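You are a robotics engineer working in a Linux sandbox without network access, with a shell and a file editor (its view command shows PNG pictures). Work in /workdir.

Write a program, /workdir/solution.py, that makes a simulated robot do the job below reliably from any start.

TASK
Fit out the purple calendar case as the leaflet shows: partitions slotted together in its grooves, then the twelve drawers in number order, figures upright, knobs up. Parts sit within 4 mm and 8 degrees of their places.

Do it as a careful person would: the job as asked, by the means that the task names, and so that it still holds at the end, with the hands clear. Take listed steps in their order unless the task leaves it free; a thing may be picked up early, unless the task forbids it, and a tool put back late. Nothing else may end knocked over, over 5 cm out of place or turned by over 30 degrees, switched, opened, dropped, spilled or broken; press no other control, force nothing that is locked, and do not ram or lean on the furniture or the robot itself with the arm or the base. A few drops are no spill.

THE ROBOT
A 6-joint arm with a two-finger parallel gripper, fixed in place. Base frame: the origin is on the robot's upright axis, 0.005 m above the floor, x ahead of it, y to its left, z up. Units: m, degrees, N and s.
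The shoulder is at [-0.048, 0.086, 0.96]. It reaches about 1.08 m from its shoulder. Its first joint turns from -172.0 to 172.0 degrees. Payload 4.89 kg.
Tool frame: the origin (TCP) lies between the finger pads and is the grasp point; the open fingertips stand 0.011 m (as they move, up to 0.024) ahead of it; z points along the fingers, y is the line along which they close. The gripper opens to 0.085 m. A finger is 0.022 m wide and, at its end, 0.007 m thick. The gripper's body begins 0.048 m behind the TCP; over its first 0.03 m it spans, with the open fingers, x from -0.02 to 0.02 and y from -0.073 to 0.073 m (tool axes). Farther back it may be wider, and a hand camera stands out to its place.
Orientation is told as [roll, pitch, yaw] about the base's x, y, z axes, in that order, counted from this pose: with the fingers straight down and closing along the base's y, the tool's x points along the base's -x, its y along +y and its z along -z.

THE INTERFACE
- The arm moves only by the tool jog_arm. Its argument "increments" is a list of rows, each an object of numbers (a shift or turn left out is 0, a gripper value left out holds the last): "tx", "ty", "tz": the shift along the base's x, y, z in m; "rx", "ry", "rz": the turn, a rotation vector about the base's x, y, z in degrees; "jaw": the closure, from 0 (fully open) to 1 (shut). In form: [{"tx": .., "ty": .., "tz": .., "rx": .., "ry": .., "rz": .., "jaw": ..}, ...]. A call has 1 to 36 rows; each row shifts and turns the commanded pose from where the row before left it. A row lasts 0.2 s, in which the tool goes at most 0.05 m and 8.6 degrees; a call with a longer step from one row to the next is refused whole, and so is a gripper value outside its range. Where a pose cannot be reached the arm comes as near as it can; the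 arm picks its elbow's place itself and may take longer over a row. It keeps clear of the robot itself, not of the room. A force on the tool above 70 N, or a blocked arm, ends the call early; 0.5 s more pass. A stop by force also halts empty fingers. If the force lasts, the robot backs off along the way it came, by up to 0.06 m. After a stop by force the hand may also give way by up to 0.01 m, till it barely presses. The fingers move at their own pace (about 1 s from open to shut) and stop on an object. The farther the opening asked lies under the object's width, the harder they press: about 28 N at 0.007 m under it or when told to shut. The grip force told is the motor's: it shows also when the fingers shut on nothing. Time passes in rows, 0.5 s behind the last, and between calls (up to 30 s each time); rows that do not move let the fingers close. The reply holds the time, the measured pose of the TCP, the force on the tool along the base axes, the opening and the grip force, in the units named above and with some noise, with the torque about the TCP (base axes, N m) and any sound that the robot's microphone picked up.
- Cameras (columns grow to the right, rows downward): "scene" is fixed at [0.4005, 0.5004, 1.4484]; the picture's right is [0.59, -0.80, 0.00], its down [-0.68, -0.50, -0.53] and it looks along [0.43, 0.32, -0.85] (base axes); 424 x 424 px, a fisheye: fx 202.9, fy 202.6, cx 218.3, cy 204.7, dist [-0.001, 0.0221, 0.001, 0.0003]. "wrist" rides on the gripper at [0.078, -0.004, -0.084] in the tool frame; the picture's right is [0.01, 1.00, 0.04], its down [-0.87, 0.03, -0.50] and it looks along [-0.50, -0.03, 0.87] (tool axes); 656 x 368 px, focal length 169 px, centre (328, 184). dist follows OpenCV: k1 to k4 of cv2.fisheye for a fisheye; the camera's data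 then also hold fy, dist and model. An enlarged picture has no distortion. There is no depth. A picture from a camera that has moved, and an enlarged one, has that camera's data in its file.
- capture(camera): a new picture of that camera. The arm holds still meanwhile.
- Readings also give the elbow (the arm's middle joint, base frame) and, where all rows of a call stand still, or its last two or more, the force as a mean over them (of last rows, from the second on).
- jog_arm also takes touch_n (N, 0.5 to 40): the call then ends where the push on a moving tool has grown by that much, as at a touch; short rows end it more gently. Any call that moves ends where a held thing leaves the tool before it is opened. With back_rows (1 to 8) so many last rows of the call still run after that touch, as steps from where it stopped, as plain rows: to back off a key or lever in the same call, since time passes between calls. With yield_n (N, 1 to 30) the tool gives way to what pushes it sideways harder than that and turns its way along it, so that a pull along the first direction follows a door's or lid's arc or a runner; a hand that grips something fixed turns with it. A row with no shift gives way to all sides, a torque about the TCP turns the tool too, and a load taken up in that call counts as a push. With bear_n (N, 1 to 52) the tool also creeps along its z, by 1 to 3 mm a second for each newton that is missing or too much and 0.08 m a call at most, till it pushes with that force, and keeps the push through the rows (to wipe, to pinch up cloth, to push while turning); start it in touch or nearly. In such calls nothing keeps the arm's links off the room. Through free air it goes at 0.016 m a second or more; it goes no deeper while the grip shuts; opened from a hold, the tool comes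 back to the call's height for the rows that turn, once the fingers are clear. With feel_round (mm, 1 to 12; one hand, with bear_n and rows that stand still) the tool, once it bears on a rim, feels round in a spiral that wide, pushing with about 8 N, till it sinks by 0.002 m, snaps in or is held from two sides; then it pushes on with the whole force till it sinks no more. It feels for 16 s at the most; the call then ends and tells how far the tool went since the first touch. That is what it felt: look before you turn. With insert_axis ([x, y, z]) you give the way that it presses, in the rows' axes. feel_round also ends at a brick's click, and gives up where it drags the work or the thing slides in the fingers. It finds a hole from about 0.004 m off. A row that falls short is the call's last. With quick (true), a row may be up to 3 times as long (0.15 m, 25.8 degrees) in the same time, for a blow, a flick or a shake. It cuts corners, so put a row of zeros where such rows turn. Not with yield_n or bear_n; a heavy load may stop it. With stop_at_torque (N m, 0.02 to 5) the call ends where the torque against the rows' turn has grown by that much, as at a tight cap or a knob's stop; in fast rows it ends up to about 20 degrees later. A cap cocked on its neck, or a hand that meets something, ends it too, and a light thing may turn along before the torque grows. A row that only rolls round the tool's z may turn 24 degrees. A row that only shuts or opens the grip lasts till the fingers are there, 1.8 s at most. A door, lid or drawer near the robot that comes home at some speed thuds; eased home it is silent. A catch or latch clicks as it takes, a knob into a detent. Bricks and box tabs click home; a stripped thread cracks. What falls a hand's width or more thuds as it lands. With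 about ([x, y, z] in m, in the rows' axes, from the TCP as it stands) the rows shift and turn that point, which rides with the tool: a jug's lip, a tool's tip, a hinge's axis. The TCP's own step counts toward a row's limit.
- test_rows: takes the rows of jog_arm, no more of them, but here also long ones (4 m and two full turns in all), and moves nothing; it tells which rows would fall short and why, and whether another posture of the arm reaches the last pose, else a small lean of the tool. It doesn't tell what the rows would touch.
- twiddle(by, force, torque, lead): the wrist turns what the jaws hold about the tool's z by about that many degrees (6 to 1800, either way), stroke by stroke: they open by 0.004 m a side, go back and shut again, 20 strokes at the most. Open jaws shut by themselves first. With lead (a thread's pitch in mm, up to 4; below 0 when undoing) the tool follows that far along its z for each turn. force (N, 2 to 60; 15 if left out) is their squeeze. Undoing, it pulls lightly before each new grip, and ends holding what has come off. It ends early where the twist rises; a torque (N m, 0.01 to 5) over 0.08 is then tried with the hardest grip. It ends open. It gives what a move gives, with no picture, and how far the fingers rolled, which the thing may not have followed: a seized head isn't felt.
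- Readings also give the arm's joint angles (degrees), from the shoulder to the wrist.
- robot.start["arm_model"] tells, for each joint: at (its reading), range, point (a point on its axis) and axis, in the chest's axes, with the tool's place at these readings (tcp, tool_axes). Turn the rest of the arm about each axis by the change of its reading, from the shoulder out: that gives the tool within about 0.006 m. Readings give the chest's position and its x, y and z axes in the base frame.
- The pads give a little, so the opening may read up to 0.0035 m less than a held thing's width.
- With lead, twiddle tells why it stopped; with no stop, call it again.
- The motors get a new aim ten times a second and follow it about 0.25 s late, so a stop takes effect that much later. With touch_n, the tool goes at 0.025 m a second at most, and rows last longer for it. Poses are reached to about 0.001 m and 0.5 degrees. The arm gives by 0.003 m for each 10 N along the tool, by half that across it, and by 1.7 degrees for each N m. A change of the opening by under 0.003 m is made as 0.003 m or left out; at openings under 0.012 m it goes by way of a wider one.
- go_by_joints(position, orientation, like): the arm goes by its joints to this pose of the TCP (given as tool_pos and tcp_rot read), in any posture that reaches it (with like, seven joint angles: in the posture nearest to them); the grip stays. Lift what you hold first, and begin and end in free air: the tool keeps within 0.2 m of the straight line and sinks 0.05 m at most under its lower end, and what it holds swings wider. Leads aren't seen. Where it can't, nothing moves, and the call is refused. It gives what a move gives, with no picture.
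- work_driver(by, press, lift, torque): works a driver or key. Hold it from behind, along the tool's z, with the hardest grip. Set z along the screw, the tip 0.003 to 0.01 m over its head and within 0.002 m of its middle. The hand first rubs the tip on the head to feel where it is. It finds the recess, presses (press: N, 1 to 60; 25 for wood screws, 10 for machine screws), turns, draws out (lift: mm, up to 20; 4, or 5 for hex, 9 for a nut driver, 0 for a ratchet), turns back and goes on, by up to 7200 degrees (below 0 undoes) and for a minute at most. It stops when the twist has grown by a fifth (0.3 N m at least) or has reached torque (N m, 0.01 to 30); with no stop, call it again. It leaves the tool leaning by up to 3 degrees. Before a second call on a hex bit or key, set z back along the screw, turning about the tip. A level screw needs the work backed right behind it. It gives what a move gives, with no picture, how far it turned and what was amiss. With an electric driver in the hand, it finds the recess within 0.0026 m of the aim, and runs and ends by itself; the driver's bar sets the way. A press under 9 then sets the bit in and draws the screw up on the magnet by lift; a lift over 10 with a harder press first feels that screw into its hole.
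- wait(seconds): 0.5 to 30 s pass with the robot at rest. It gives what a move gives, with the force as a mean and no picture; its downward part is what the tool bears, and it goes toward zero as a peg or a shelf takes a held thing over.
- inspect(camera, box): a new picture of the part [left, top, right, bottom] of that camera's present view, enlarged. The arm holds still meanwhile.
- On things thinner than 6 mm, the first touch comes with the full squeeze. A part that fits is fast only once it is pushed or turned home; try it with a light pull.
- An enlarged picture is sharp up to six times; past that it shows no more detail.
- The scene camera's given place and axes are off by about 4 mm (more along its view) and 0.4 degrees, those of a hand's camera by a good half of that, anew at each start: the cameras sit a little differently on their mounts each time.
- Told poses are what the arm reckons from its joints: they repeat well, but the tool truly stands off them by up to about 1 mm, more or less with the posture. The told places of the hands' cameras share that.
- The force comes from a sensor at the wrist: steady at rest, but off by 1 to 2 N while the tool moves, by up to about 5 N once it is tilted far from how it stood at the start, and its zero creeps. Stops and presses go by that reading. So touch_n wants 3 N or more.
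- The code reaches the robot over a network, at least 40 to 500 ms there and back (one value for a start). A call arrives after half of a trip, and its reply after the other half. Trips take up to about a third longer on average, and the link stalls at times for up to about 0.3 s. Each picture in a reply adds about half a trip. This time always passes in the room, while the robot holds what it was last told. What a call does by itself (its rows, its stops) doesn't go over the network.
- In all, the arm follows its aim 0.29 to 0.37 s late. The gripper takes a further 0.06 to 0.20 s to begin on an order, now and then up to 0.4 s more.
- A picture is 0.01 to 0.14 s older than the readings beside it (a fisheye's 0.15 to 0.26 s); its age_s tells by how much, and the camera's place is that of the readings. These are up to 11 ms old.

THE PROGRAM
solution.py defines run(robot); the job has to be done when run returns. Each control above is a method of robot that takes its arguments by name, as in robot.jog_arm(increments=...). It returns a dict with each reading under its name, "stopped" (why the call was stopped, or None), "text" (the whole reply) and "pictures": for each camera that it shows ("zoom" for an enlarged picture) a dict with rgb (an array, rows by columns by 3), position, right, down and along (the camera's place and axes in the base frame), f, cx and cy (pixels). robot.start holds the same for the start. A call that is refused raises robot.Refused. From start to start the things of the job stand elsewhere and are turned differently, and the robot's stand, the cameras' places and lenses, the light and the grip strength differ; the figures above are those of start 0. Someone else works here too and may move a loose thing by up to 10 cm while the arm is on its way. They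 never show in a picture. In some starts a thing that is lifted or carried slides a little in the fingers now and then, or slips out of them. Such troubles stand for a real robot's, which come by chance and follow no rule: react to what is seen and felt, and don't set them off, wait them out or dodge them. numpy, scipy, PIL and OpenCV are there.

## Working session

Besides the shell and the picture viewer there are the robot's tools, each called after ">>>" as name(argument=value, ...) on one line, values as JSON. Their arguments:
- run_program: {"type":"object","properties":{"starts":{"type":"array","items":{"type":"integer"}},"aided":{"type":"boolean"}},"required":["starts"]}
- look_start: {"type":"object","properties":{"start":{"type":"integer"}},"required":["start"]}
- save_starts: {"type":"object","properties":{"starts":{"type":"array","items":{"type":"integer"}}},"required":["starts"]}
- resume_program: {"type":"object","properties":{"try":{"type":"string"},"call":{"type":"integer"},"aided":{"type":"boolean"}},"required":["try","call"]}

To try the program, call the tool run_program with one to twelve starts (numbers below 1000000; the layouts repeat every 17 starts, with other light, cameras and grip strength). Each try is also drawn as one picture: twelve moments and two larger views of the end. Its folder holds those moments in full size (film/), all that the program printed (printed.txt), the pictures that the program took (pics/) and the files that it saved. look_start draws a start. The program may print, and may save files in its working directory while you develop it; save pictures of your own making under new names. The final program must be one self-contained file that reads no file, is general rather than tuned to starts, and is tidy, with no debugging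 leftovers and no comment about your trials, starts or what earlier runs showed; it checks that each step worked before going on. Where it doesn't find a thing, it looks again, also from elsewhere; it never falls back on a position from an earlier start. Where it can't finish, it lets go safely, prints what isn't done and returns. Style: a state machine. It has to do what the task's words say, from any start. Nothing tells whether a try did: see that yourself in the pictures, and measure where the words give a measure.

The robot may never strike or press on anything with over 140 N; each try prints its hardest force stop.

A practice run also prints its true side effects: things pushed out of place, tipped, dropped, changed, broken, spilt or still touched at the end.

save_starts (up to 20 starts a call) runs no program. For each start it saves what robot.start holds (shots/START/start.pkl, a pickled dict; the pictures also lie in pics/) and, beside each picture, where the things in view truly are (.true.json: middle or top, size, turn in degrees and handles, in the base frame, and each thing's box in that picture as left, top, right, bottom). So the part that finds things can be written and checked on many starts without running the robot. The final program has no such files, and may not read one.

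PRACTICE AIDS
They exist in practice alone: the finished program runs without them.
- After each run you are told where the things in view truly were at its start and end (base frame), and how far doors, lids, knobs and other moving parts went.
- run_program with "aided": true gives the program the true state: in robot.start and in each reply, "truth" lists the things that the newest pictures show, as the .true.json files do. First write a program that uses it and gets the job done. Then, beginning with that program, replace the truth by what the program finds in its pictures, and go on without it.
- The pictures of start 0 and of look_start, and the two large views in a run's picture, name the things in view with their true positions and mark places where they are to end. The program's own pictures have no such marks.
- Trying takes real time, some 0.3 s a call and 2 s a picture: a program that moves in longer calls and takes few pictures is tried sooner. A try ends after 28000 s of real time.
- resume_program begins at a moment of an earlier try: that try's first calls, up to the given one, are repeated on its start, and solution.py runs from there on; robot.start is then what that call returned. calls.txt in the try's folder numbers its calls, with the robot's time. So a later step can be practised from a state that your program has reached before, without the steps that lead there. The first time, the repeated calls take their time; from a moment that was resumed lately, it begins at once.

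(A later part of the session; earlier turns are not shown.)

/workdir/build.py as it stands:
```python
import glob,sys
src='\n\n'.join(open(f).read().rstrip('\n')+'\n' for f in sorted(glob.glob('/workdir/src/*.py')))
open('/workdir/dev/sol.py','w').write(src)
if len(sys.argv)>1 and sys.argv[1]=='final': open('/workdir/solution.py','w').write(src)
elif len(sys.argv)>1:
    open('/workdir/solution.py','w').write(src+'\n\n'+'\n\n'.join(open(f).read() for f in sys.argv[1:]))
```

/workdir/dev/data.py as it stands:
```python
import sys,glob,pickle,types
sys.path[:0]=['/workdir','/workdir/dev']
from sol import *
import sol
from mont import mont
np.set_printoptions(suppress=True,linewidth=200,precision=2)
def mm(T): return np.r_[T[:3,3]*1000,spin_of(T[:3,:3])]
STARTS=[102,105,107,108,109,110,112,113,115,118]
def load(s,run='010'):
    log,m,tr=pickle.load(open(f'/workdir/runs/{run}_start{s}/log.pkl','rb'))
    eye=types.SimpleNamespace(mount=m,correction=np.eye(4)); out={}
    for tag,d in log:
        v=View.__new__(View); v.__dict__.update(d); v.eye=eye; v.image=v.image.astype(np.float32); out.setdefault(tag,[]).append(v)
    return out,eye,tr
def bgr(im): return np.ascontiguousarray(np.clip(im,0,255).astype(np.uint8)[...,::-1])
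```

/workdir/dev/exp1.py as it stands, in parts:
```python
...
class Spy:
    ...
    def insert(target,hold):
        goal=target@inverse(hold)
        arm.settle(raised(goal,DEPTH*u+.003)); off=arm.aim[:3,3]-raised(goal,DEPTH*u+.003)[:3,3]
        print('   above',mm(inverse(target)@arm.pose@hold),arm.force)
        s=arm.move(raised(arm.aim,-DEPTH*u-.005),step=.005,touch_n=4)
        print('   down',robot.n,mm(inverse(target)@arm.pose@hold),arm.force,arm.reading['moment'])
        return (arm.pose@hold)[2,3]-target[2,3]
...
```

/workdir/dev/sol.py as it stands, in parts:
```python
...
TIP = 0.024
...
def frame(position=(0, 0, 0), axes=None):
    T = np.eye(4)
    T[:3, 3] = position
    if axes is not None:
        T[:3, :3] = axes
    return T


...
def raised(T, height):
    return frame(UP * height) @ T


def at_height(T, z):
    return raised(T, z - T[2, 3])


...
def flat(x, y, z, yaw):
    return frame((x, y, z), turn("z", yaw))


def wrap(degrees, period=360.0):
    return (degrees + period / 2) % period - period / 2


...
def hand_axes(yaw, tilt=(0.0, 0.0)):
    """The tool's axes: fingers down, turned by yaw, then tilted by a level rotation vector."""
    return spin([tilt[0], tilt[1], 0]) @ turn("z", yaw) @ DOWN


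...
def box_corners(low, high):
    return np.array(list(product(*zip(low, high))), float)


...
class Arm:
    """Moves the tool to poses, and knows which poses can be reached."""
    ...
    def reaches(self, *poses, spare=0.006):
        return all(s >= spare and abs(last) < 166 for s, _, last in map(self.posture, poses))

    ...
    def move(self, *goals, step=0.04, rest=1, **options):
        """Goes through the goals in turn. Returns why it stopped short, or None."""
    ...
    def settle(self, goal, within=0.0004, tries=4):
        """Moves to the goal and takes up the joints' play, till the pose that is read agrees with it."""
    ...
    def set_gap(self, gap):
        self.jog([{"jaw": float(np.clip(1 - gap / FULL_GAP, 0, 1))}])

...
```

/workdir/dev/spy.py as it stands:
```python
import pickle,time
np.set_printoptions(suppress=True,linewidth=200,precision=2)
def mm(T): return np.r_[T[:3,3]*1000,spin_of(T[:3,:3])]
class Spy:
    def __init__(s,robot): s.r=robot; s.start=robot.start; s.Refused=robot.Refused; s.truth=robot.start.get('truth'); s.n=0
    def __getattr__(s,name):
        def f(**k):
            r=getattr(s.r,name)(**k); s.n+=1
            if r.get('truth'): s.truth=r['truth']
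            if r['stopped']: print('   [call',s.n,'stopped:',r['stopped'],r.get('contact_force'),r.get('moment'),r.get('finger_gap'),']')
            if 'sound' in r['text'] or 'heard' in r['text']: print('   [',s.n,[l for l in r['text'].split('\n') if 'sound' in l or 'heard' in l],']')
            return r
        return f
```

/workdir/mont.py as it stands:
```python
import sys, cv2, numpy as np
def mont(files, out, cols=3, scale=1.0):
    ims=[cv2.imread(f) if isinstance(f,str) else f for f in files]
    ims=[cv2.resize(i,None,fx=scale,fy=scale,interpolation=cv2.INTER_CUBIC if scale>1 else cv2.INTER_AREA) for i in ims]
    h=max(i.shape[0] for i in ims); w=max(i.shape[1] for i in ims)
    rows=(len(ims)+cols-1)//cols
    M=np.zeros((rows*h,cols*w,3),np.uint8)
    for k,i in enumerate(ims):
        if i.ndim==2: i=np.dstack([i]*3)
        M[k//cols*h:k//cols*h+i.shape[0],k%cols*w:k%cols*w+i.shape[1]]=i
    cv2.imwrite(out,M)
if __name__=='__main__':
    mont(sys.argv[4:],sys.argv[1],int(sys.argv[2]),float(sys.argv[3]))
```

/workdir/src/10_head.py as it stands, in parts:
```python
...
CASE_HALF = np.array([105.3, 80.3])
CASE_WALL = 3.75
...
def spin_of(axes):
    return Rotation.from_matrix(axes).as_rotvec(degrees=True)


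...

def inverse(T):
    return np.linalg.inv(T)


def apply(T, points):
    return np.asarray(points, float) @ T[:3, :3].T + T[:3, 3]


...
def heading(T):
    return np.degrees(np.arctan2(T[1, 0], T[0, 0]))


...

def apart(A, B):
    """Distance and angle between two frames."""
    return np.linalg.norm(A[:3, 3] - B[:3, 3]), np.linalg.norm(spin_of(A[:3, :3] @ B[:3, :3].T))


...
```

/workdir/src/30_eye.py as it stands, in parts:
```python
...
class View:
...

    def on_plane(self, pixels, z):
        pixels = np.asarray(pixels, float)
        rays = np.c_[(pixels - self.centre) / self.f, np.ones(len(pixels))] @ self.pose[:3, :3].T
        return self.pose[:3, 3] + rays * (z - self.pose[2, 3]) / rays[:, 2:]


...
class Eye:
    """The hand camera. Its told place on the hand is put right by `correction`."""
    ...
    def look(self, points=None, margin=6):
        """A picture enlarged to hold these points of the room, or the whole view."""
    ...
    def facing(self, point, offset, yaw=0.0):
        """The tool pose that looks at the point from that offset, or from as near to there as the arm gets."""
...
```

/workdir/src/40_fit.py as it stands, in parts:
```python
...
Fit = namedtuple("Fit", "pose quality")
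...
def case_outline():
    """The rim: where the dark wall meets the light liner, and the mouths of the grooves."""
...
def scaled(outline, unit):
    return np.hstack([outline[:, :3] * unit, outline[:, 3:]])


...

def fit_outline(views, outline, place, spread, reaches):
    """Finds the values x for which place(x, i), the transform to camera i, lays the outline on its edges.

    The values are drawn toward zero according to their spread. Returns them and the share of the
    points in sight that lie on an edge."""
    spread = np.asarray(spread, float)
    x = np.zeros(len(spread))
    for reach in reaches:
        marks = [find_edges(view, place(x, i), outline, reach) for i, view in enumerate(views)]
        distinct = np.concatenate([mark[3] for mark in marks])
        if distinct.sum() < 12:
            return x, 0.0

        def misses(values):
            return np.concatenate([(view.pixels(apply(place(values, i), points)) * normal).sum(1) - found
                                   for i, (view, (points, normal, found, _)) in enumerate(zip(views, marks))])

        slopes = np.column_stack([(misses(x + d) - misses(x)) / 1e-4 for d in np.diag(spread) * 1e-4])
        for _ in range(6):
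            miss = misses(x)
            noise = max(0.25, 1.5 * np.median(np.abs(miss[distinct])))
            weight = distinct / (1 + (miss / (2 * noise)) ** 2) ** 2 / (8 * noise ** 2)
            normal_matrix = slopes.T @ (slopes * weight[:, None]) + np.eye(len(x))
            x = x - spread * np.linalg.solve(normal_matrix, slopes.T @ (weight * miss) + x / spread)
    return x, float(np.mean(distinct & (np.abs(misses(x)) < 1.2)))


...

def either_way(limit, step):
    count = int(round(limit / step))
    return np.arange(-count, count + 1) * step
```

View /tmp/a.png

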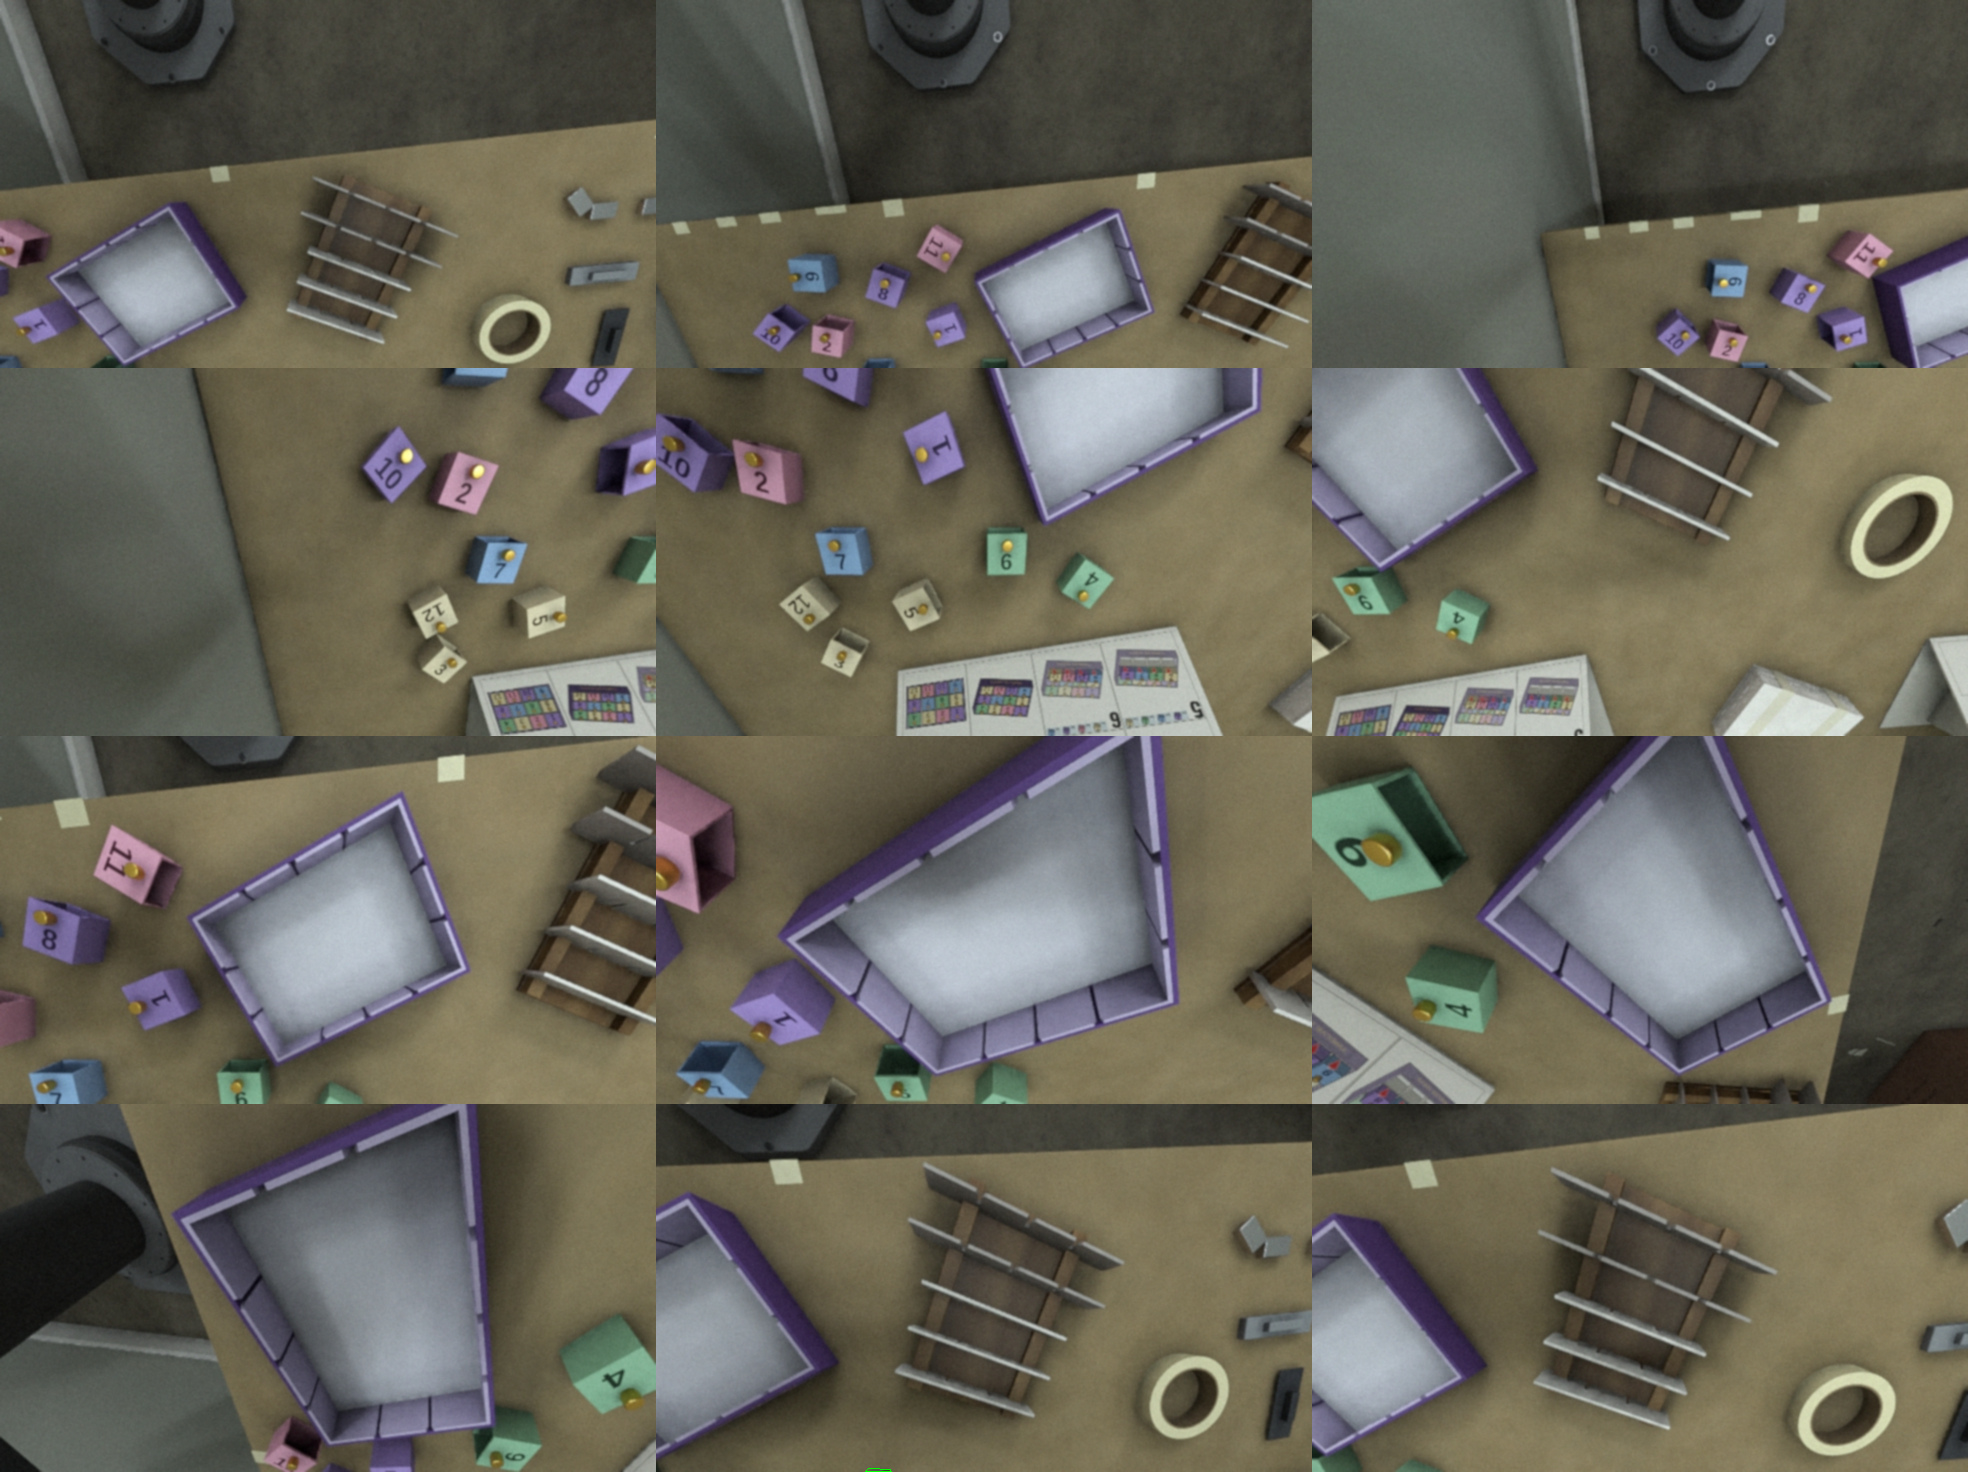

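```bash
cd /workdir && cat > dev/exp3.py <<'E'
def run(robot):
    robot=Spy(robot); arm=Arm(robot); eye=Eye(robot,arm); tr=robot.truth
    arm.move(at_height(arm.aim,1.08))
    c=np.array([1.08,.2,.88]); arm.move(eye.facing(c,[-.3,0,.2])); eye.look(c+box_corners((-.05,-.3,-.1),(.05,.3,.1)))
    th=tr[3]; P=flat(*th['centre'][:2],th['foot_top_z'][1],th['yaw']); yaw=wrap(th['yaw'],180)
    G=frame(P[:3,3]+[0,0,TIP-.025],hand_axes(yaw))
    if arm.reaches(G) and abs(tr[5]['centre'][0])>.8:
        arm.move(raised(G,.1)); arm.set_gap(.022); arm.settle(raised(G,.03)); arm.move(raised(arm.aim,-.03),step=.005,touch_n=5); arm.set_gap(0)
        n=P[:3,1]*-np.sign(P[:3,1]@P[:3,3])
        for k in range(3):
            arm.move(frame(n*.008)@arm.aim,step=.004,touch_n=8); print(arm.force,arm.reading['moment'],arm.gap)
        arm.set_gap(.022); arm.move(raised(arm.aim,.1)); eye.look()
        for a,b in zip(tr[1:6],robot.truth[1:6]): print(a['centre'],a['yaw'],a['tilt'],b['centre'],b['tilt'])
E
python3 build.py dev/spy.py dev/exp3.py
```

```text
(no output)
```

>>> run_program(starts=[113,102,112,107], aided=true)

```text
start 113: the program ran to its end; ended at 7 s after 3 calls; force stops 0; side effects: none; picture: runs/011_start113/film.png
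truly, at the start (base frame, m): purple calendar case middle [0.73, 0.297, 0.771], turned -85.0 degrees; long partition middle [0.712, 0.529, 0.774], turned -68.0 degrees; long partition middle [0.757, 0.541, 0.774], turned -67.0 degrees; short partition middle [0.796, 0.564, 0.774], turned 112.0 degrees; short partition middle [0.837, 0.581, 0.774], turned 112.0 degrees; short partition middle [0.879, 0.598, 0.774], turned 112.0 degrees; day one drawer middle [0.983, 0.005, 0.776], turned 39.0 degrees; day two drawer middle [0.866, 0.062, 0.776], turned -1.0 degrees; day three drawer middle [0.759, 0.093, 0.776], turned 95.0 degrees; day four drawer middle [0.855, -0.128, 0.776], turned -68.0 degrees; day five drawer middle [0.768, 0.028, 0.776], turned -94.0 degrees; day six drawer middle [0.691, -0.101, 0.776], turned 162.0 degrees; day seven drawer middle [0.668, 0.001, 0.776], turned 95.0 degrees; day eight drawer middle [0.648, 0.104, 0.776], turned 135.0 degrees; day nine drawer middle [0.594, 0.011, 0.776], turned -151.0 degrees; day ten drawer middle [0.888, 0.185, 0.776], turned -55.0 degrees
truly, at the end (base frame, m): purple calendar case middle [0.73, 0.297, 0.771], turned -85.0 degrees; long partition middle [0.712, 0.529, 0.774], turned -68.0 degrees; long partition middle [0.757, 0.541, 0.774], turned -67.0 degrees; short partition middle [0.796, 0.564, 0.774], turned 112.0 degrees; short partition middle [0.837, 0.581, 0.774], turned 112.0 degrees; short partition middle [0.879, 0.598, 0.774], turned 112.0 degrees; day one drawer middle [0.983, 0.005, 0.776], turned 39.0 degrees; day two drawer middle [0.866, 0.062, 0.776], turned -1.0 degrees; day three drawer middle [0.759, 0.093, 0.776], turned 95.0 degrees; day four drawer middle [0.855, -0.128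, 0.776], turned -68.0 degrees; day five drawer middle [0.768, 0.028, 0.776], turned -94.0 degrees; day six drawer middle [0.691, -0.101, 0.776], turned 162.0 degrees; day seven drawer middle [0.668, 0.001, 0.776], turned 95.0 degrees; day eight drawer middle [0.648, 0.104, 0.776], turned 135.0 degrees; day nine drawer middle [0.594, 0.011, 0.776], turned -151.0 degrees; day ten drawer middle [0.888, 0.185, 0.776], turned -55.0 degrees

start 102: the program ran to its end; ended at 28 s after 15 calls; force stops 0; side effects: none; picture: runs/011_start102/film.png
truly, at the start (base frame, m): purple calendar case middle [0.697, 0.336, 0.76], turned -157.0 degrees; long partition middle [0.638, 0.575, 0.764], turned -70.0 degrees; long partition middle [0.682, 0.591, 0.764], turned -70.0 degrees; short partition middle [0.725, 0.607, 0.764], turned 110.0 degrees; short partition middle [0.769, 0.623, 0.764], turned 110.0 degrees; short partition middle [0.812, 0.639, 0.764], turned 110.0 degrees; day one drawer middle [0.679, -0.13, 0.765], turned -102.0 degrees; day two drawer middle [0.846, 0.05, 0.765], turned -139.0 degrees; day three drawer middle [0.826, -0.033, 0.765], turned -128.0 degrees; day four drawer middle [0.871, 0.233, 0.765], turned -90.0 degrees; day five drawer middle [0.803, 0.15, 0.765], turned -54.0 degrees; day six drawer middle [0.908, -0.067, 0.765], turned 170.0 degrees; day seven drawer middle [0.903, 0.16, 0.765], turned 178.0 degrees; day eight drawer middle [0.589, 0.083, 0.765], turned -1.0 degrees; day nine drawer middle [0.909, 0.32, 0.765], turned -104.0 degrees; day ten drawer middle [0.694, 0.175, 0.765], turned -64.0 degrees
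truly, at the end (base frame, m): purple calendar case middle [0.697, 0.336, 0.76], turned -157.0 degrees; long partition middle [0.617, 0.568, 0.764], turned -70.0 degrees; long partition middle [0.66, 0.584, 0.764], turned -70.0 degrees; short partition middle [0.703, 0.599, 0.764], turned 110.0 degrees; short partition middle [0.747, 0.615, 0.764], turned 110.0 degrees; short partition middle [0.791, 0.631, 0.764], turned 110.0 degrees; day four drawer middle [0.871, 0.233, 0.765], turned -90.0 degrees; day five drawer middle [0.803, 0.15, 0.765], turned -54.0 degrees; day six drawer middle [0.908, -0.067, 0.765], turned 170.0 degrees; day eight drawer middle [0.589, 0.083, 0.765], turned -1.0 degrees; day nine drawer middle [0.909, 0.32, 0.765], turned -104.0 degrees; day ten drawer middle [0.694, 0.175, 0.765], turned -64.0 degrees; day eleven drawer middle [0.616, 0.152, 0.765], turned 98.0 degrees; slotted partition stand middle [0.703, 0.599, 0.745], turned -70.0 degrees; steel tear bar middle [0.599, 0.824, 0.74], turned -69.0 degrees; cream stay tape roll middle [0.801, 0.9, 0.75], turned 137.0 degrees
[1.4 1.6 0.4] [-0.04, 0.0, 0.0] 0.0031
[1.5 1.2 0. ] [-0.01, 0.06, -0.01] 0.0031
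[2.  0.1 0.3] [-0.03, 0.02, -0.01] 0.0031
[0.638, 0.575, 0.764] -70.0 0 [0.617, 0.568, 0.764] 0
[0.682, 0.591, 0.764] -70.0 0 [0.66, 0.584, 0.764] 0
[0.725, 0.607, 0.764] 110.0 0 [0.703, 0.599, 0.764] 0
[0.769, 0.623, 0.764] 110.0 0 [0.747, 0.615, 0.764] 0
[0.812, 0.639, 0.764] 110.0 0 [0.791, 0.631, 0.764] 0

start 112: the program ran to its end; ended at 5 s after 3 calls; force stops 0; side effects: none; picture: runs/011_start112/film.png
truly, at the start (base frame, m): purple calendar case middle [0.693, 0.275, 0.772], turned 118.0 degrees; long partition middle [0.574, 0.602, 0.776], turned -109.0 degrees; long partition middle [0.615, 0.587, 0.776], turned -109.0 degrees; short partition middle [0.656, 0.572, 0.776], turned 71.0 degrees; short partition middle [0.698, 0.558, 0.776], turned 71.0 degrees; short partition middle [0.739, 0.543, 0.776], turned 71.0 degrees; day one drawer middle [0.749, 0.104, 0.777], turned -158.0 degrees; day two drawer middle [0.773, -0.074, 0.777], turned 77.0 degrees; day three drawer middle [0.991, -0.043, 0.777], turned 58.0 degrees; day four drawer middle [0.876, 0.284, 0.777], turned -118.0 degrees; day five drawer middle [0.914, 0.071, 0.777], turned 25.0 degrees; day six drawer middle [0.844, 0.182, 0.777], turned 92.0 degrees; day seven drawer middle [0.849, -0.012, 0.777], turned 91.0 degrees; day eight drawer middle [0.687, 0.02, 0.777], turned 69.0 degrees; day nine drawer middle [0.671, -0.086, 0.777], turned 179.0 degrees; day ten drawer middle [0.76, -0.151, 0.777], turned 47.0 degrees
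truly, at the end (base frame, m): purple calendar case middle [0.693, 0.275, 0.772], turned 118.0 degrees; long partition middle [0.574, 0.602, 0.776], turned -109.0 degrees; long partition middle [0.615, 0.587, 0.776], turned -109.0 degrees; short partition middle [0.656, 0.572, 0.776], turned 71.0 degrees; short partition middle [0.698, 0.558, 0.776], turned 71.0 degrees; short partition middle [0.739, 0.543, 0.776], turned 71.0 degrees; day one drawer middle [0.749, 0.104, 0.777], turned -158.0 degrees; day two drawer middle [0.773, -0.074, 0.777], turned 77.0 degrees; day three drawer middle [0.991, -0.043, 0.777], turned 58.0 degrees; day four drawer middle [0.876, 0.284, 0.777], turned -118.0 degrees; day five drawer middle [0.914, 0.071, 0.777], turned 25.0 degrees; day six drawer middle [0.844, 0.182, 0.777], turned 92.0 degrees; day seven drawer middle [0.849, -0.012, 0.777], turned 91.0 degrees; day eight drawer middle [0.687, 0.02, 0.777], turned 69.0 degrees; day nine drawer middle [0.671, -0.086, 0.777], turned 179.0 degrees; day ten drawer middle [0.76, -0.151, 0.777], turned 47.0 degrees

start 107: the program ran to its end; ended at 6 s after 3 calls; force stops 0; side effects: none; picture: runs/011_start107/film.png
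truly, at the start (base frame, m): purple calendar case middle [0.721, 0.321, 0.755], turned -89.0 degrees; long partition middle [0.582, 0.596, 0.759], turned -105.0 degrees; long partition middle [0.627, 0.585, 0.759], turned -105.0 degrees; short partition middle [0.671, 0.573, 0.759], turned 75.0 degrees; short partition middle [0.715, 0.561, 0.759], turned 75.0 degrees; short partition middle [0.759, 0.55, 0.759], turned 75.0 degrees; day one drawer middle [0.563, 0.141, 0.76], turned -27.0 degrees; day two drawer middle [0.911, 0.353, 0.76], turned 16.0 degrees; day three drawer middle [0.593, 0.224, 0.76], turned 104.0 degrees; day four drawer middle [1.023, 0.034, 0.76], turned -54.0 degrees; day five drawer middle [0.732, -0.031, 0.76], turned -35.0 degrees; day six drawer middle [0.946, -0.12, 0.76], turned -11.0 degrees; day seven drawer middle [0.783, 0.141, 0.76], turned -134.0 degrees; day eight drawer middle [0.66, 0.09, 0.76], turned 102.0 degrees; day nine drawer middle [0.802, -0.148, 0.76], turned 73.0 degrees; day ten drawer middle [0.895, 0.06, 0.76], turned -152.0 degrees
truly, at the end (base frame, m): purple calendar case middle [0.721, 0.321, 0.755], turned -89.0 degrees; long partition middle [0.582, 0.596, 0.759], turned -105.0 degrees; long partition middle [0.627, 0.585, 0.759], turned -105.0 degrees; short partition middle [0.671, 0.573, 0.759], turned 75.0 degrees; short partition middle [0.715, 0.561, 0.759], turned 75.0 degrees; short partition middle [0.759, 0.55, 0.759], turned 75.0 degrees; day one drawer middle [0.563, 0.141, 0.76], turned -27.0 degrees; day two drawer middle [0.911, 0.353, 0.76], turned 16.0 degrees; day three drawer middle [0.593, 0.224, 0.76], turned 104.0 degrees; day four drawer middle [1.023, 0.034, 0.76],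 turned -54.0 degrees; day five drawer middle [0.732, -0.031, 0.76], turned -35.0 degrees; day six drawer middle [0.946, -0.12, 0.76], turned -11.0 degrees; day seven drawer middle [0.783, 0.141, 0.76], turned -134.0 degrees; day eight drawer middle [0.66, 0.09, 0.76], turned 102.0 degrees; day nine drawer middle [0.802, -0.148, 0.76], turned 73.0 degrees; day ten drawer middle [0.895, 0.06, 0.76], turned -152.0 degrees
```

```bash
cd /workdir
python3 mont.py /tmp/a.png 2 1.2 runs/011_start{113,102,112,107}/pics/003_zoom.png
```

```text
[ WARN:0@0.013] global loadsave.cpp:275 findDecoder imread_('runs/011_start113/pics/003_zoom.png'): can't open/read file: check file path/integrity
[ WARN:0@0.013] global loadsave.cpp:275 findDecoder imread_('runs/011_start102/pics/003_zoom.png'): can't open/read file: check file path/integrity
[ WARN:0@0.021] global loadsave.cpp:275 findDecoder imread_('runs/011_start107/pics/003_zoom.png'): can't open/read file: check file path/integrity
Traceback (most recent call last):
  File "/workdir/mont.py", line 13, in <module>
    mont(sys.argv[4:],sys.argv[1],int(sys.argv[2]),float(sys.argv[3]))
    ~~~~^^^^^^^^^^^^^^^^^^^^^^^^^^^^^^^^^^^^^^^^^^^^^^^^^^^^^^^^^^^^^^
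  File "/workdir/mont.py", line 4, in mont
    ims=[cv2.resize(i,None,fx=scale,fy=scale,interpolation=cv2.INTER_CUBIC if scale>1 else cv2.INTER_AREA) for i in ims]
         ~~~~~~~~~~^^^^^^^^^^^^^^^^^^^^^^^^^^^^^^^^^^^^^^^^^^^^^^^^^^^^^^^^^^^^^^^^^^^^^^^^^^^^^^^^^^^^^^^
cv2.error: OpenCV(4.12.0) /io/opencv/modules/imgproc/src/resize.cpp:4208: error: (-215:Assertion failed) !ssize.empty() in function 'resize'
```

View /tmp/a.png

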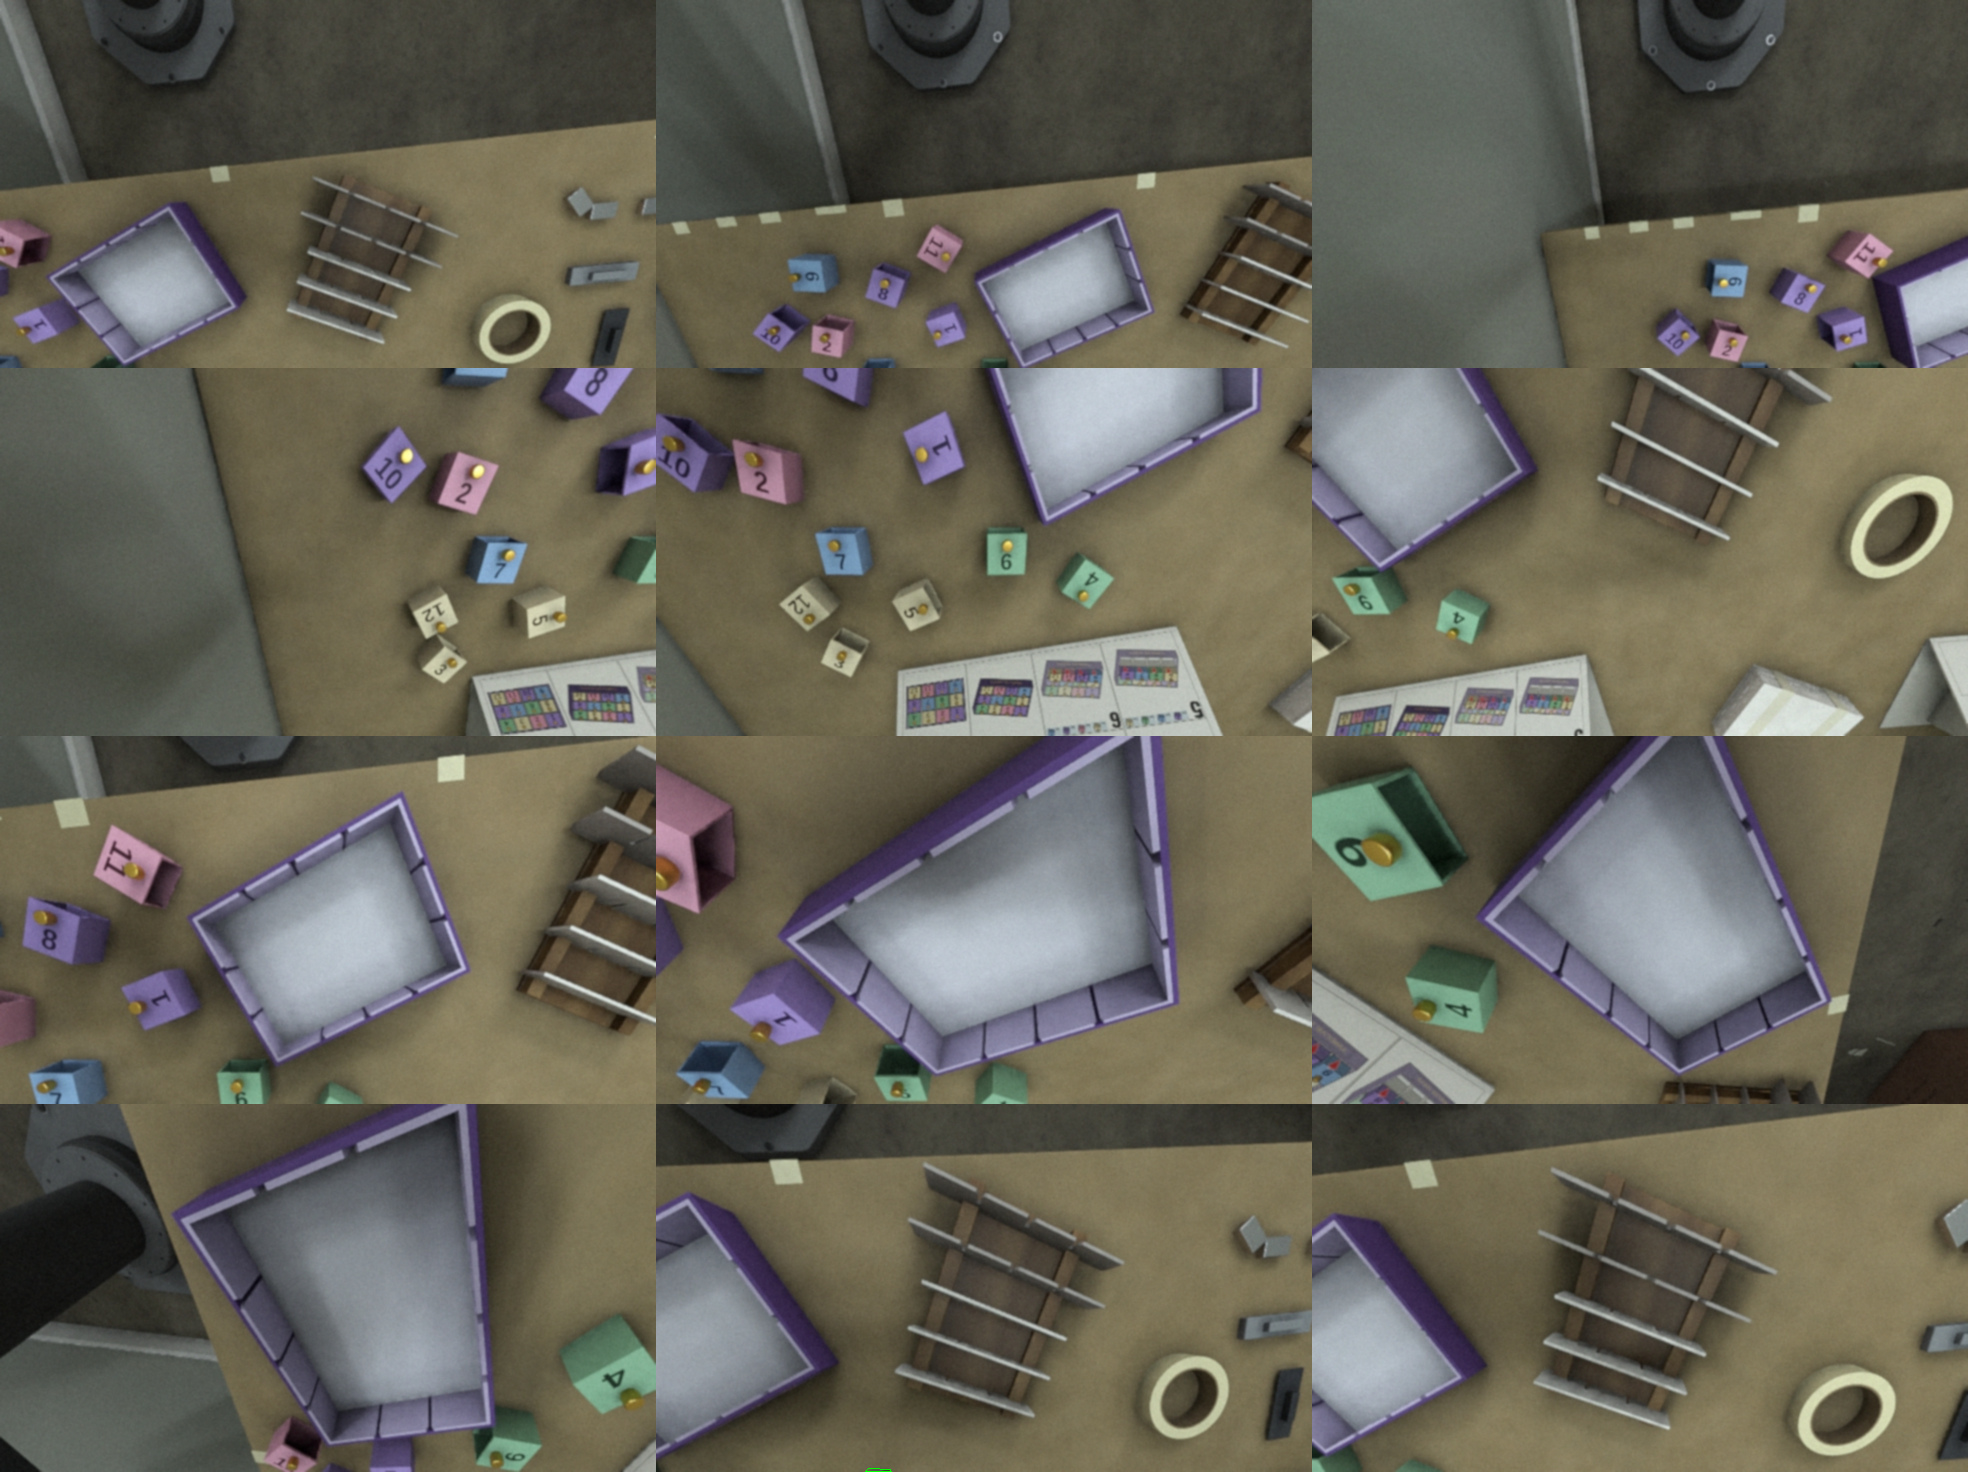

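```bash
cd /workdir && python3 mont.py /tmp/b.png 2 1.0 $(for s in 113 102 112 107; do ls runs/011_start$s/pics/*zoom.png | head -1; done)
```

```text
(no output)
```

View /tmp/b.png

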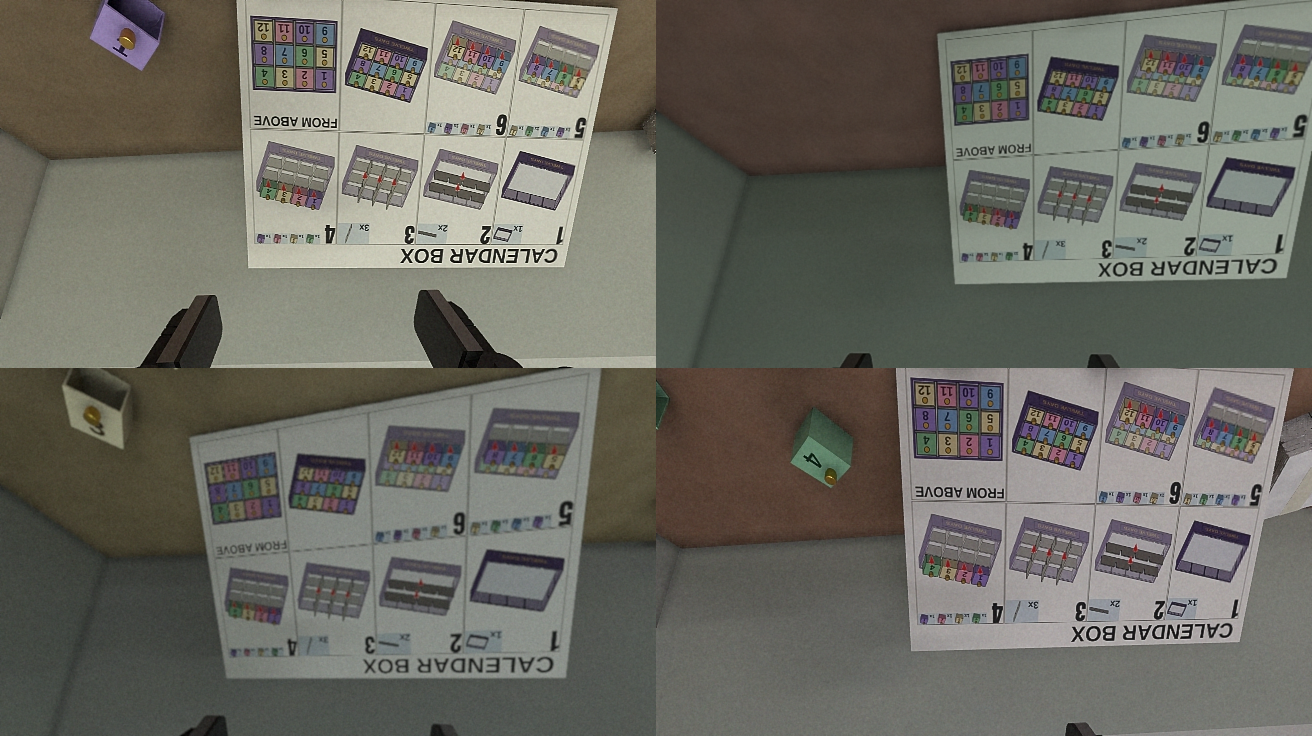

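```bash
cd /workdir && python3 - <<'E'
import re
p='src/30_eye.py'; s=open(p).read()
s=s.replace('''    def on_plane(self, pixels, z):''','''    def plan(self, plane, half, grain):
        """The picture laid flat on a frame's xy plane, with columns along its x and rows along its y."""
        x, y = np.meshgrid(either_way(half[0], grain), either_way(half[1], grain))
        return self.colours(apply(plane, np.dstack([x, y, np.zeros_like(x)])))

    def on_plane(self, pixels, z):''')
open(p,'w').write(s)
E
cat > src/50_find.py <<'E'
# ---------------------------------------------------------------- finding things in pictures

def rectangles(view, centre, radius, halves, grain, count):
    """The level rectangles near a point that lie best on edges, as (frame, index of its half sizes)."""
    found = []
    step = np.degrees(1.3 * grain / np.max(halves))
    for yaw in np.arange(0, 90 if np.ptp(halves[0]) < grain else 180, step):
        plane = flat(*centre, yaw)
        colours, shown = view.plan(plane, (radius, radius), grain)
        shade, shown = np.log(colours + 12), cv2.erode(shown.astype(np.uint8), None, borderValue=0)
        slopes = [np.linalg.norm(cv2.Sobel(shade, -1, *order, scale=1 / 4), axis=2) for order in ((1, 0), (0, 1))]
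        edges = [shown * np.maximum(a - 1.5 * b, 0) / (a + 0.06) for a, b in (slopes, slopes[::-1])]
        for index, half in enumerate(halves):
            wide, high = np.round(half / grain).astype(int)
            upright, level = cv2.blur(edges[0], (1, 2 * high - 1)), cv2.blur(edges[1], (2 * wide - 1, 1))
            score = (upright[high:-high, :-2 * wide] * upright[high:-high, 2 * wide:]
                     * level[:-2 * high, wide:-wide] * level[2 * high:, wide:-wide]).clip(0) ** 0.25
            for row, column in np.argwhere((score > 0.2) & (score == cv2.dilate(score, np.ones((5, 5))))):
                offset = (np.array([column + wide, row + high]) - len(shown) // 2) * grain
                found.append((score[row, column], plane @ frame(np.r_[offset, 0]), index))
    kept = []
    for _, pose, index in sorted(found, key=lambda entry: -entry[0]):
        if len(kept) < count and all(distance(pose, other) > 3 * grain or abs(index - i) > 1 for other, i in kept):
            kept.append((pose, index))
    return kept


def sight_case(view, centre, radius, units):
    """The case in one picture, taking its rim to lie at the centre's height. Returns a fit and its unit."""
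    best, camera = (Fit(None, 0.0), None), inverse(view.pose)
    for guess, index in rectangles(view, centre, radius, np.outer(units, CASE_HALF - CASE_WALL / 2), 0.0025, 8):
        x, quality = fit_outline([view], scaled(case_outline(), units[index]),
                                 lambda v, _: camera @ guess @ flat(v[0], v[1], 0, v[2]) @ enlarged(v[3]),
                                 [0.005, 0.005, 3, 0.03 if len(units) > 1 else 0.001], [0.006, 0.004, 0.002], whole=True)
        if quality > best[0].quality:
            best = Fit(guess @ flat(x[0], x[1], 0, x[2]), quality), units[index] * (1 + x[3])
    return best
E
python3 - <<'E'
p='/workdir/src/10_head.py'; s=open(p).read()
s=s.replace('''def apart(A, B):
    """Distance and angle between two frames."""
    return np.linalg.norm(A[:3, 3] - B[:3, 3]), np.linalg.norm(spin_of(A[:3, :3] @ B[:3, :3].T))
''','''def distance(A, B):
    return np.linalg.norm(A[:3, 3] - B[:3, 3])


def angle(A, B):
    return np.linalg.norm(spin_of(A[:3, :3] @ B[:3, :3].T))


def either_way(limit, step):
    count = int(round(limit / step))
    return np.arange(-count, count + 1) * step
''').replace('''def inverse(T):''','''def enlarged(share):
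    return np.diag([1 + share] * 3 + [1])


def inverse(T):''')
open(p,'w').write(s)
p='/workdir/src/40_fit.py'; s=open(p).read()
s=s[:s.index('def either_way')].rstrip()+'\n'
s=s.replace('def fit_outline(views, outline, place, spread, reaches):','def fit_outline(views, outline, place, spread, reaches, whole=False):')
s=s.replace('''    return x, float(np.mean(distinct & (np.abs(misses(x)) < 1.2)))''','''    on_edge = distinct & (np.abs(misses(x)) < 1.2)
    return x, on_edge.sum() / (len(outline) * len(views) if whole else len(on_edge))''')
open(p,'w').write(s)
E
python3 build.py; cat > /tmp/v.py <<'E'
import sys,time; sys.path.insert(0,'/workdir/dev')
from data import *
for s in STARTS:
    V,eye,tr=load(s); cs=tr[0]; out=[]
    t=time.time()
    for v in [V['survey'][0],V['survey'][1],V['survey'][2],V['survey'][4],V['case'][0]]:
        c=v.on_plane([[328,184]],.79)[0]
        f,u=sight_case(v,c,.4,np.arange(.88,1.19,.025)/1000)
        if f.pose is None: out.append('-'); continue
        k=(v.pose[2,3]-cs['foot_top_z'][1])/(v.pose[2,3]-.79); p=v.pose[:3,3]+(f.pose[:3,3]-v.pose[:3,3])*k
        out.append('q%.2f d%.0f a%.1f s%.3f'%(f.quality,np.linalg.norm(p[:2]-cs['centre'][:2])*1000,wrap(heading(f.pose)-cs['yaw'],180),u*k*210.6/cs['size'][0]))
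    print(s,' | '.join(out),'%.1fs'%(time.time()-t))
E
python3 /tmp/v.py
```

```text
102 q0.93 d2 a0.0 s1.009 | q0.92 d22 a-0.1 s0.862 | q0.49 d551 a72.3 s0.917 | q0.71 d360 a72.7 s0.903 | q0.99 d1 a-0.0 s1.012 14.3s
105 q0.52 d306 a67.9 s1.001 | q0.99 d2 a-0.3 s1.009 | q0.78 d38 a-0.3 s0.891 | q0.66 d319 a-82.8 s0.994 | q1.00 d1 a-0.3 s1.007 14.4s
107 q1.00 d3 a-0.1 s0.999 | q1.00 d4 a-0.0 s1.000 | q0.51 d545 a88.7 s1.170 | q0.75 d300 a-7.7 s0.878 | q1.00 d4 a-0.1 s0.994 14.9s
108 q0.92 d2 a-0.3 s0.999 | q1.00 d1 a-0.3 s0.999 | q0.58 d294 a-14.8 s0.876 | q0.79 d318 a-10.3 s0.824 | q1.00 d2 a-0.3 s0.999 13.8s
109 q0.53 d33 a-0.2 s0.891 | q0.70 d22 a-0.2 s0.895 | q0.31 d497 a13.6 s1.089 | q0.44 d155 a0.0 s1.008 | q1.00 d2 a-0.2 s1.011 14.7s
110 q0.56 d218 a-31.5 s0.920 | q0.82 d27 a-0.1 s0.889 | q0.44 d285 a86.1 s0.976 | q0.53 d45 a-1.0 s0.959 | q0.99 d3 a0.0 s0.986 13.3s
112 q1.00 d2 a0.4 s0.996 | q0.99 d5 a0.4 s0.989 | q0.39 d326 a69.1 s1.070 | q0.62 d330 a-15.8 s1.005 | q0.98 d3 a0.3 s0.985 14.6s
113 q0.76 d29 a-0.1 s0.806 | q0.77 d27 a-0.4 s0.880 | q0.46 d266 a87.0 s1.035 | q0.79 d299 a-10.0 s0.907 | q1.00 d1 a-0.1 s0.989 13.4s
115 q0.81 d1 a-0.0 s1.006 | q0.85 d3 a-0.1 s0.999 | q0.45 d519 a86.9 s1.126 | q0.65 d270 a-0.3 s1.005 | q0.99 d2 a-0.1 s1.003 14.6s
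118 q0.83 d4 a0.4 s1.009 | q0.83 d24 a0.4 s0.878 | q0.46 d546 a-6.5 s0.903 | q0.72 d2 a0.4 s1.004 | q1.00 d3 a0.4 s1.004 12.9s
```

```bash
cd /workdir && python3 - <<'E'
p='src/50_find.py'; s=open(p).read()
i=s.index('def sight_case')
s=s[:i]+'''def purple(colours):
    red, green, blue = np.moveaxis(colours, -1, 0)
    return (red + 2 * blue - 3 * green) / (red + green + blue + 10) > 0.25


def sight_case(view, centre, radius, units):
    """The case in one picture, taking its rim to lie at the centre's height. Returns a fit and its unit."""
    best, camera, outline = (Fit(None, 0.0), None), inverse(view.pose), case_outline()
    walls = outline[:, :3] - outline[:, 6:9] * CASE_WALL / 2
    for guess, index in rectangles(view, centre, radius, np.outer(units, CASE_HALF - CASE_WALL), 0.0025, 12):
        x, quality = fit_outline([view], scaled(outline, units[index]),
                                 lambda v, _: camera @ guess @ flat(v[0], v[1], 0, v[2]) @ enlarged(v[3]),
                                 [0.005, 0.005, 3, 0.03 if len(units) > 1 else 0.001], [0.006, 0.004, 0.002])
        pose, unit = guess @ flat(x[0], x[1], 0, x[2]), units[index] * (1 + x[3])
        colours, shown = view.colours(apply(pose, walls * unit))
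        quality *= np.mean(shown & purple(colours))
        if quality > best[0].quality:
            best = Fit(pose, quality), unit
    return best
'''
open(p,'w').write(s)
p='/workdir/src/40_fit.py'; s=open(p).read()
s=s.replace('def fit_outline(views, outline, place, spread, reaches, whole=False):','def fit_outline(views, outline, place, spread, reaches):')
s=s.replace('''    on_edge = distinct & (np.abs(misses(x)) < 1.2)
    return x, on_edge.sum() / (len(outline) * len(views) if whole else len(on_edge))''','''    return x, float(np.mean(distinct & (np.abs(misses(x)) < 1.2)))''')
open(p,'w').write(s)
E
python3 build.py; python3 /tmp/v.py
```

```text
102 q0.88 d2 a0.0 s1.009 | q0.83 d2 a-0.0 s1.011 | q0.05 d242 a-18.2 s0.857 | q0.00 d360 a72.8 s0.904 | q0.97 d1 a-0.0 s1.012 13.5s
105 q0.16 d33 a88.1 s0.896 | q0.94 d2 a-0.3 s1.009 | q0.38 d38 a-0.3 s0.890 | q0.05 d341 a83.1 s0.961 | q0.96 d1 a-0.3 s1.007 13.3s
107 q0.96 d3 a-0.1 s0.999 | q0.96 d5 a0.1 s1.011 | q0.09 d180 a-84.0 s0.880 | q0.13 d44 a-0.1 s0.868 | q0.99 d4 a-0.1 s0.994 13.4s
108 q0.83 d2 a-0.3 s0.999 | q0.95 d1 a-0.3 s0.999 | q0.05 d252 a75.5 s0.906 | q0.03 d424 a-27.7 s0.786 | q0.96 d2 a-0.3 s0.999 12.3s
109 q0.35 d10 a-0.2 s1.088 | q0.55 d1 a-0.2 s1.010 | - | q0.03 d148 a4.5 s1.096 | q0.98 d2 a-0.2 s1.011 12.1s
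110 q0.20 d33 a-90.0 s0.916 | q0.41 d27 a-0.1 s0.891 | q0.08 d61 a2.6 s0.993 | q0.22 d39 a-0.6 s0.975 | q0.96 d3 a0.0 s0.986 12.7s
112 q0.51 d2 a0.4 s0.996 | q0.47 d5 a0.4 s0.990 | q0.04 d96 a84.8 s0.860 | q0.00 d388 a-24.3 s0.960 | q0.93 d3 a0.3 s0.985 12.3s
113 q0.63 d2 a-0.1 s0.990 | q0.51 d12 a-0.1 s0.992 | q0.08 d239 a-6.9 s0.834 | q0.00 d301 a-10.0 s0.907 | q0.94 d1 a-0.1 s0.989 12.3s
115 q0.75 d1 a-0.1 s1.006 | q0.79 d3 a-0.1 s1.000 | q0.01 d509 a-5.7 s0.860 | q0.03 d287 a87.2 s0.820 | q0.99 d2 a-0.1 s1.003 12.4s
118 q0.78 d4 a0.4 s1.009 | q0.74 d3 a0.4 s1.005 | q0.00 d507 a-6.3 s1.169 | q0.58 d2 a0.4 s1.022 | q0.97 d3 a0.4 s1.004 12.0s
```

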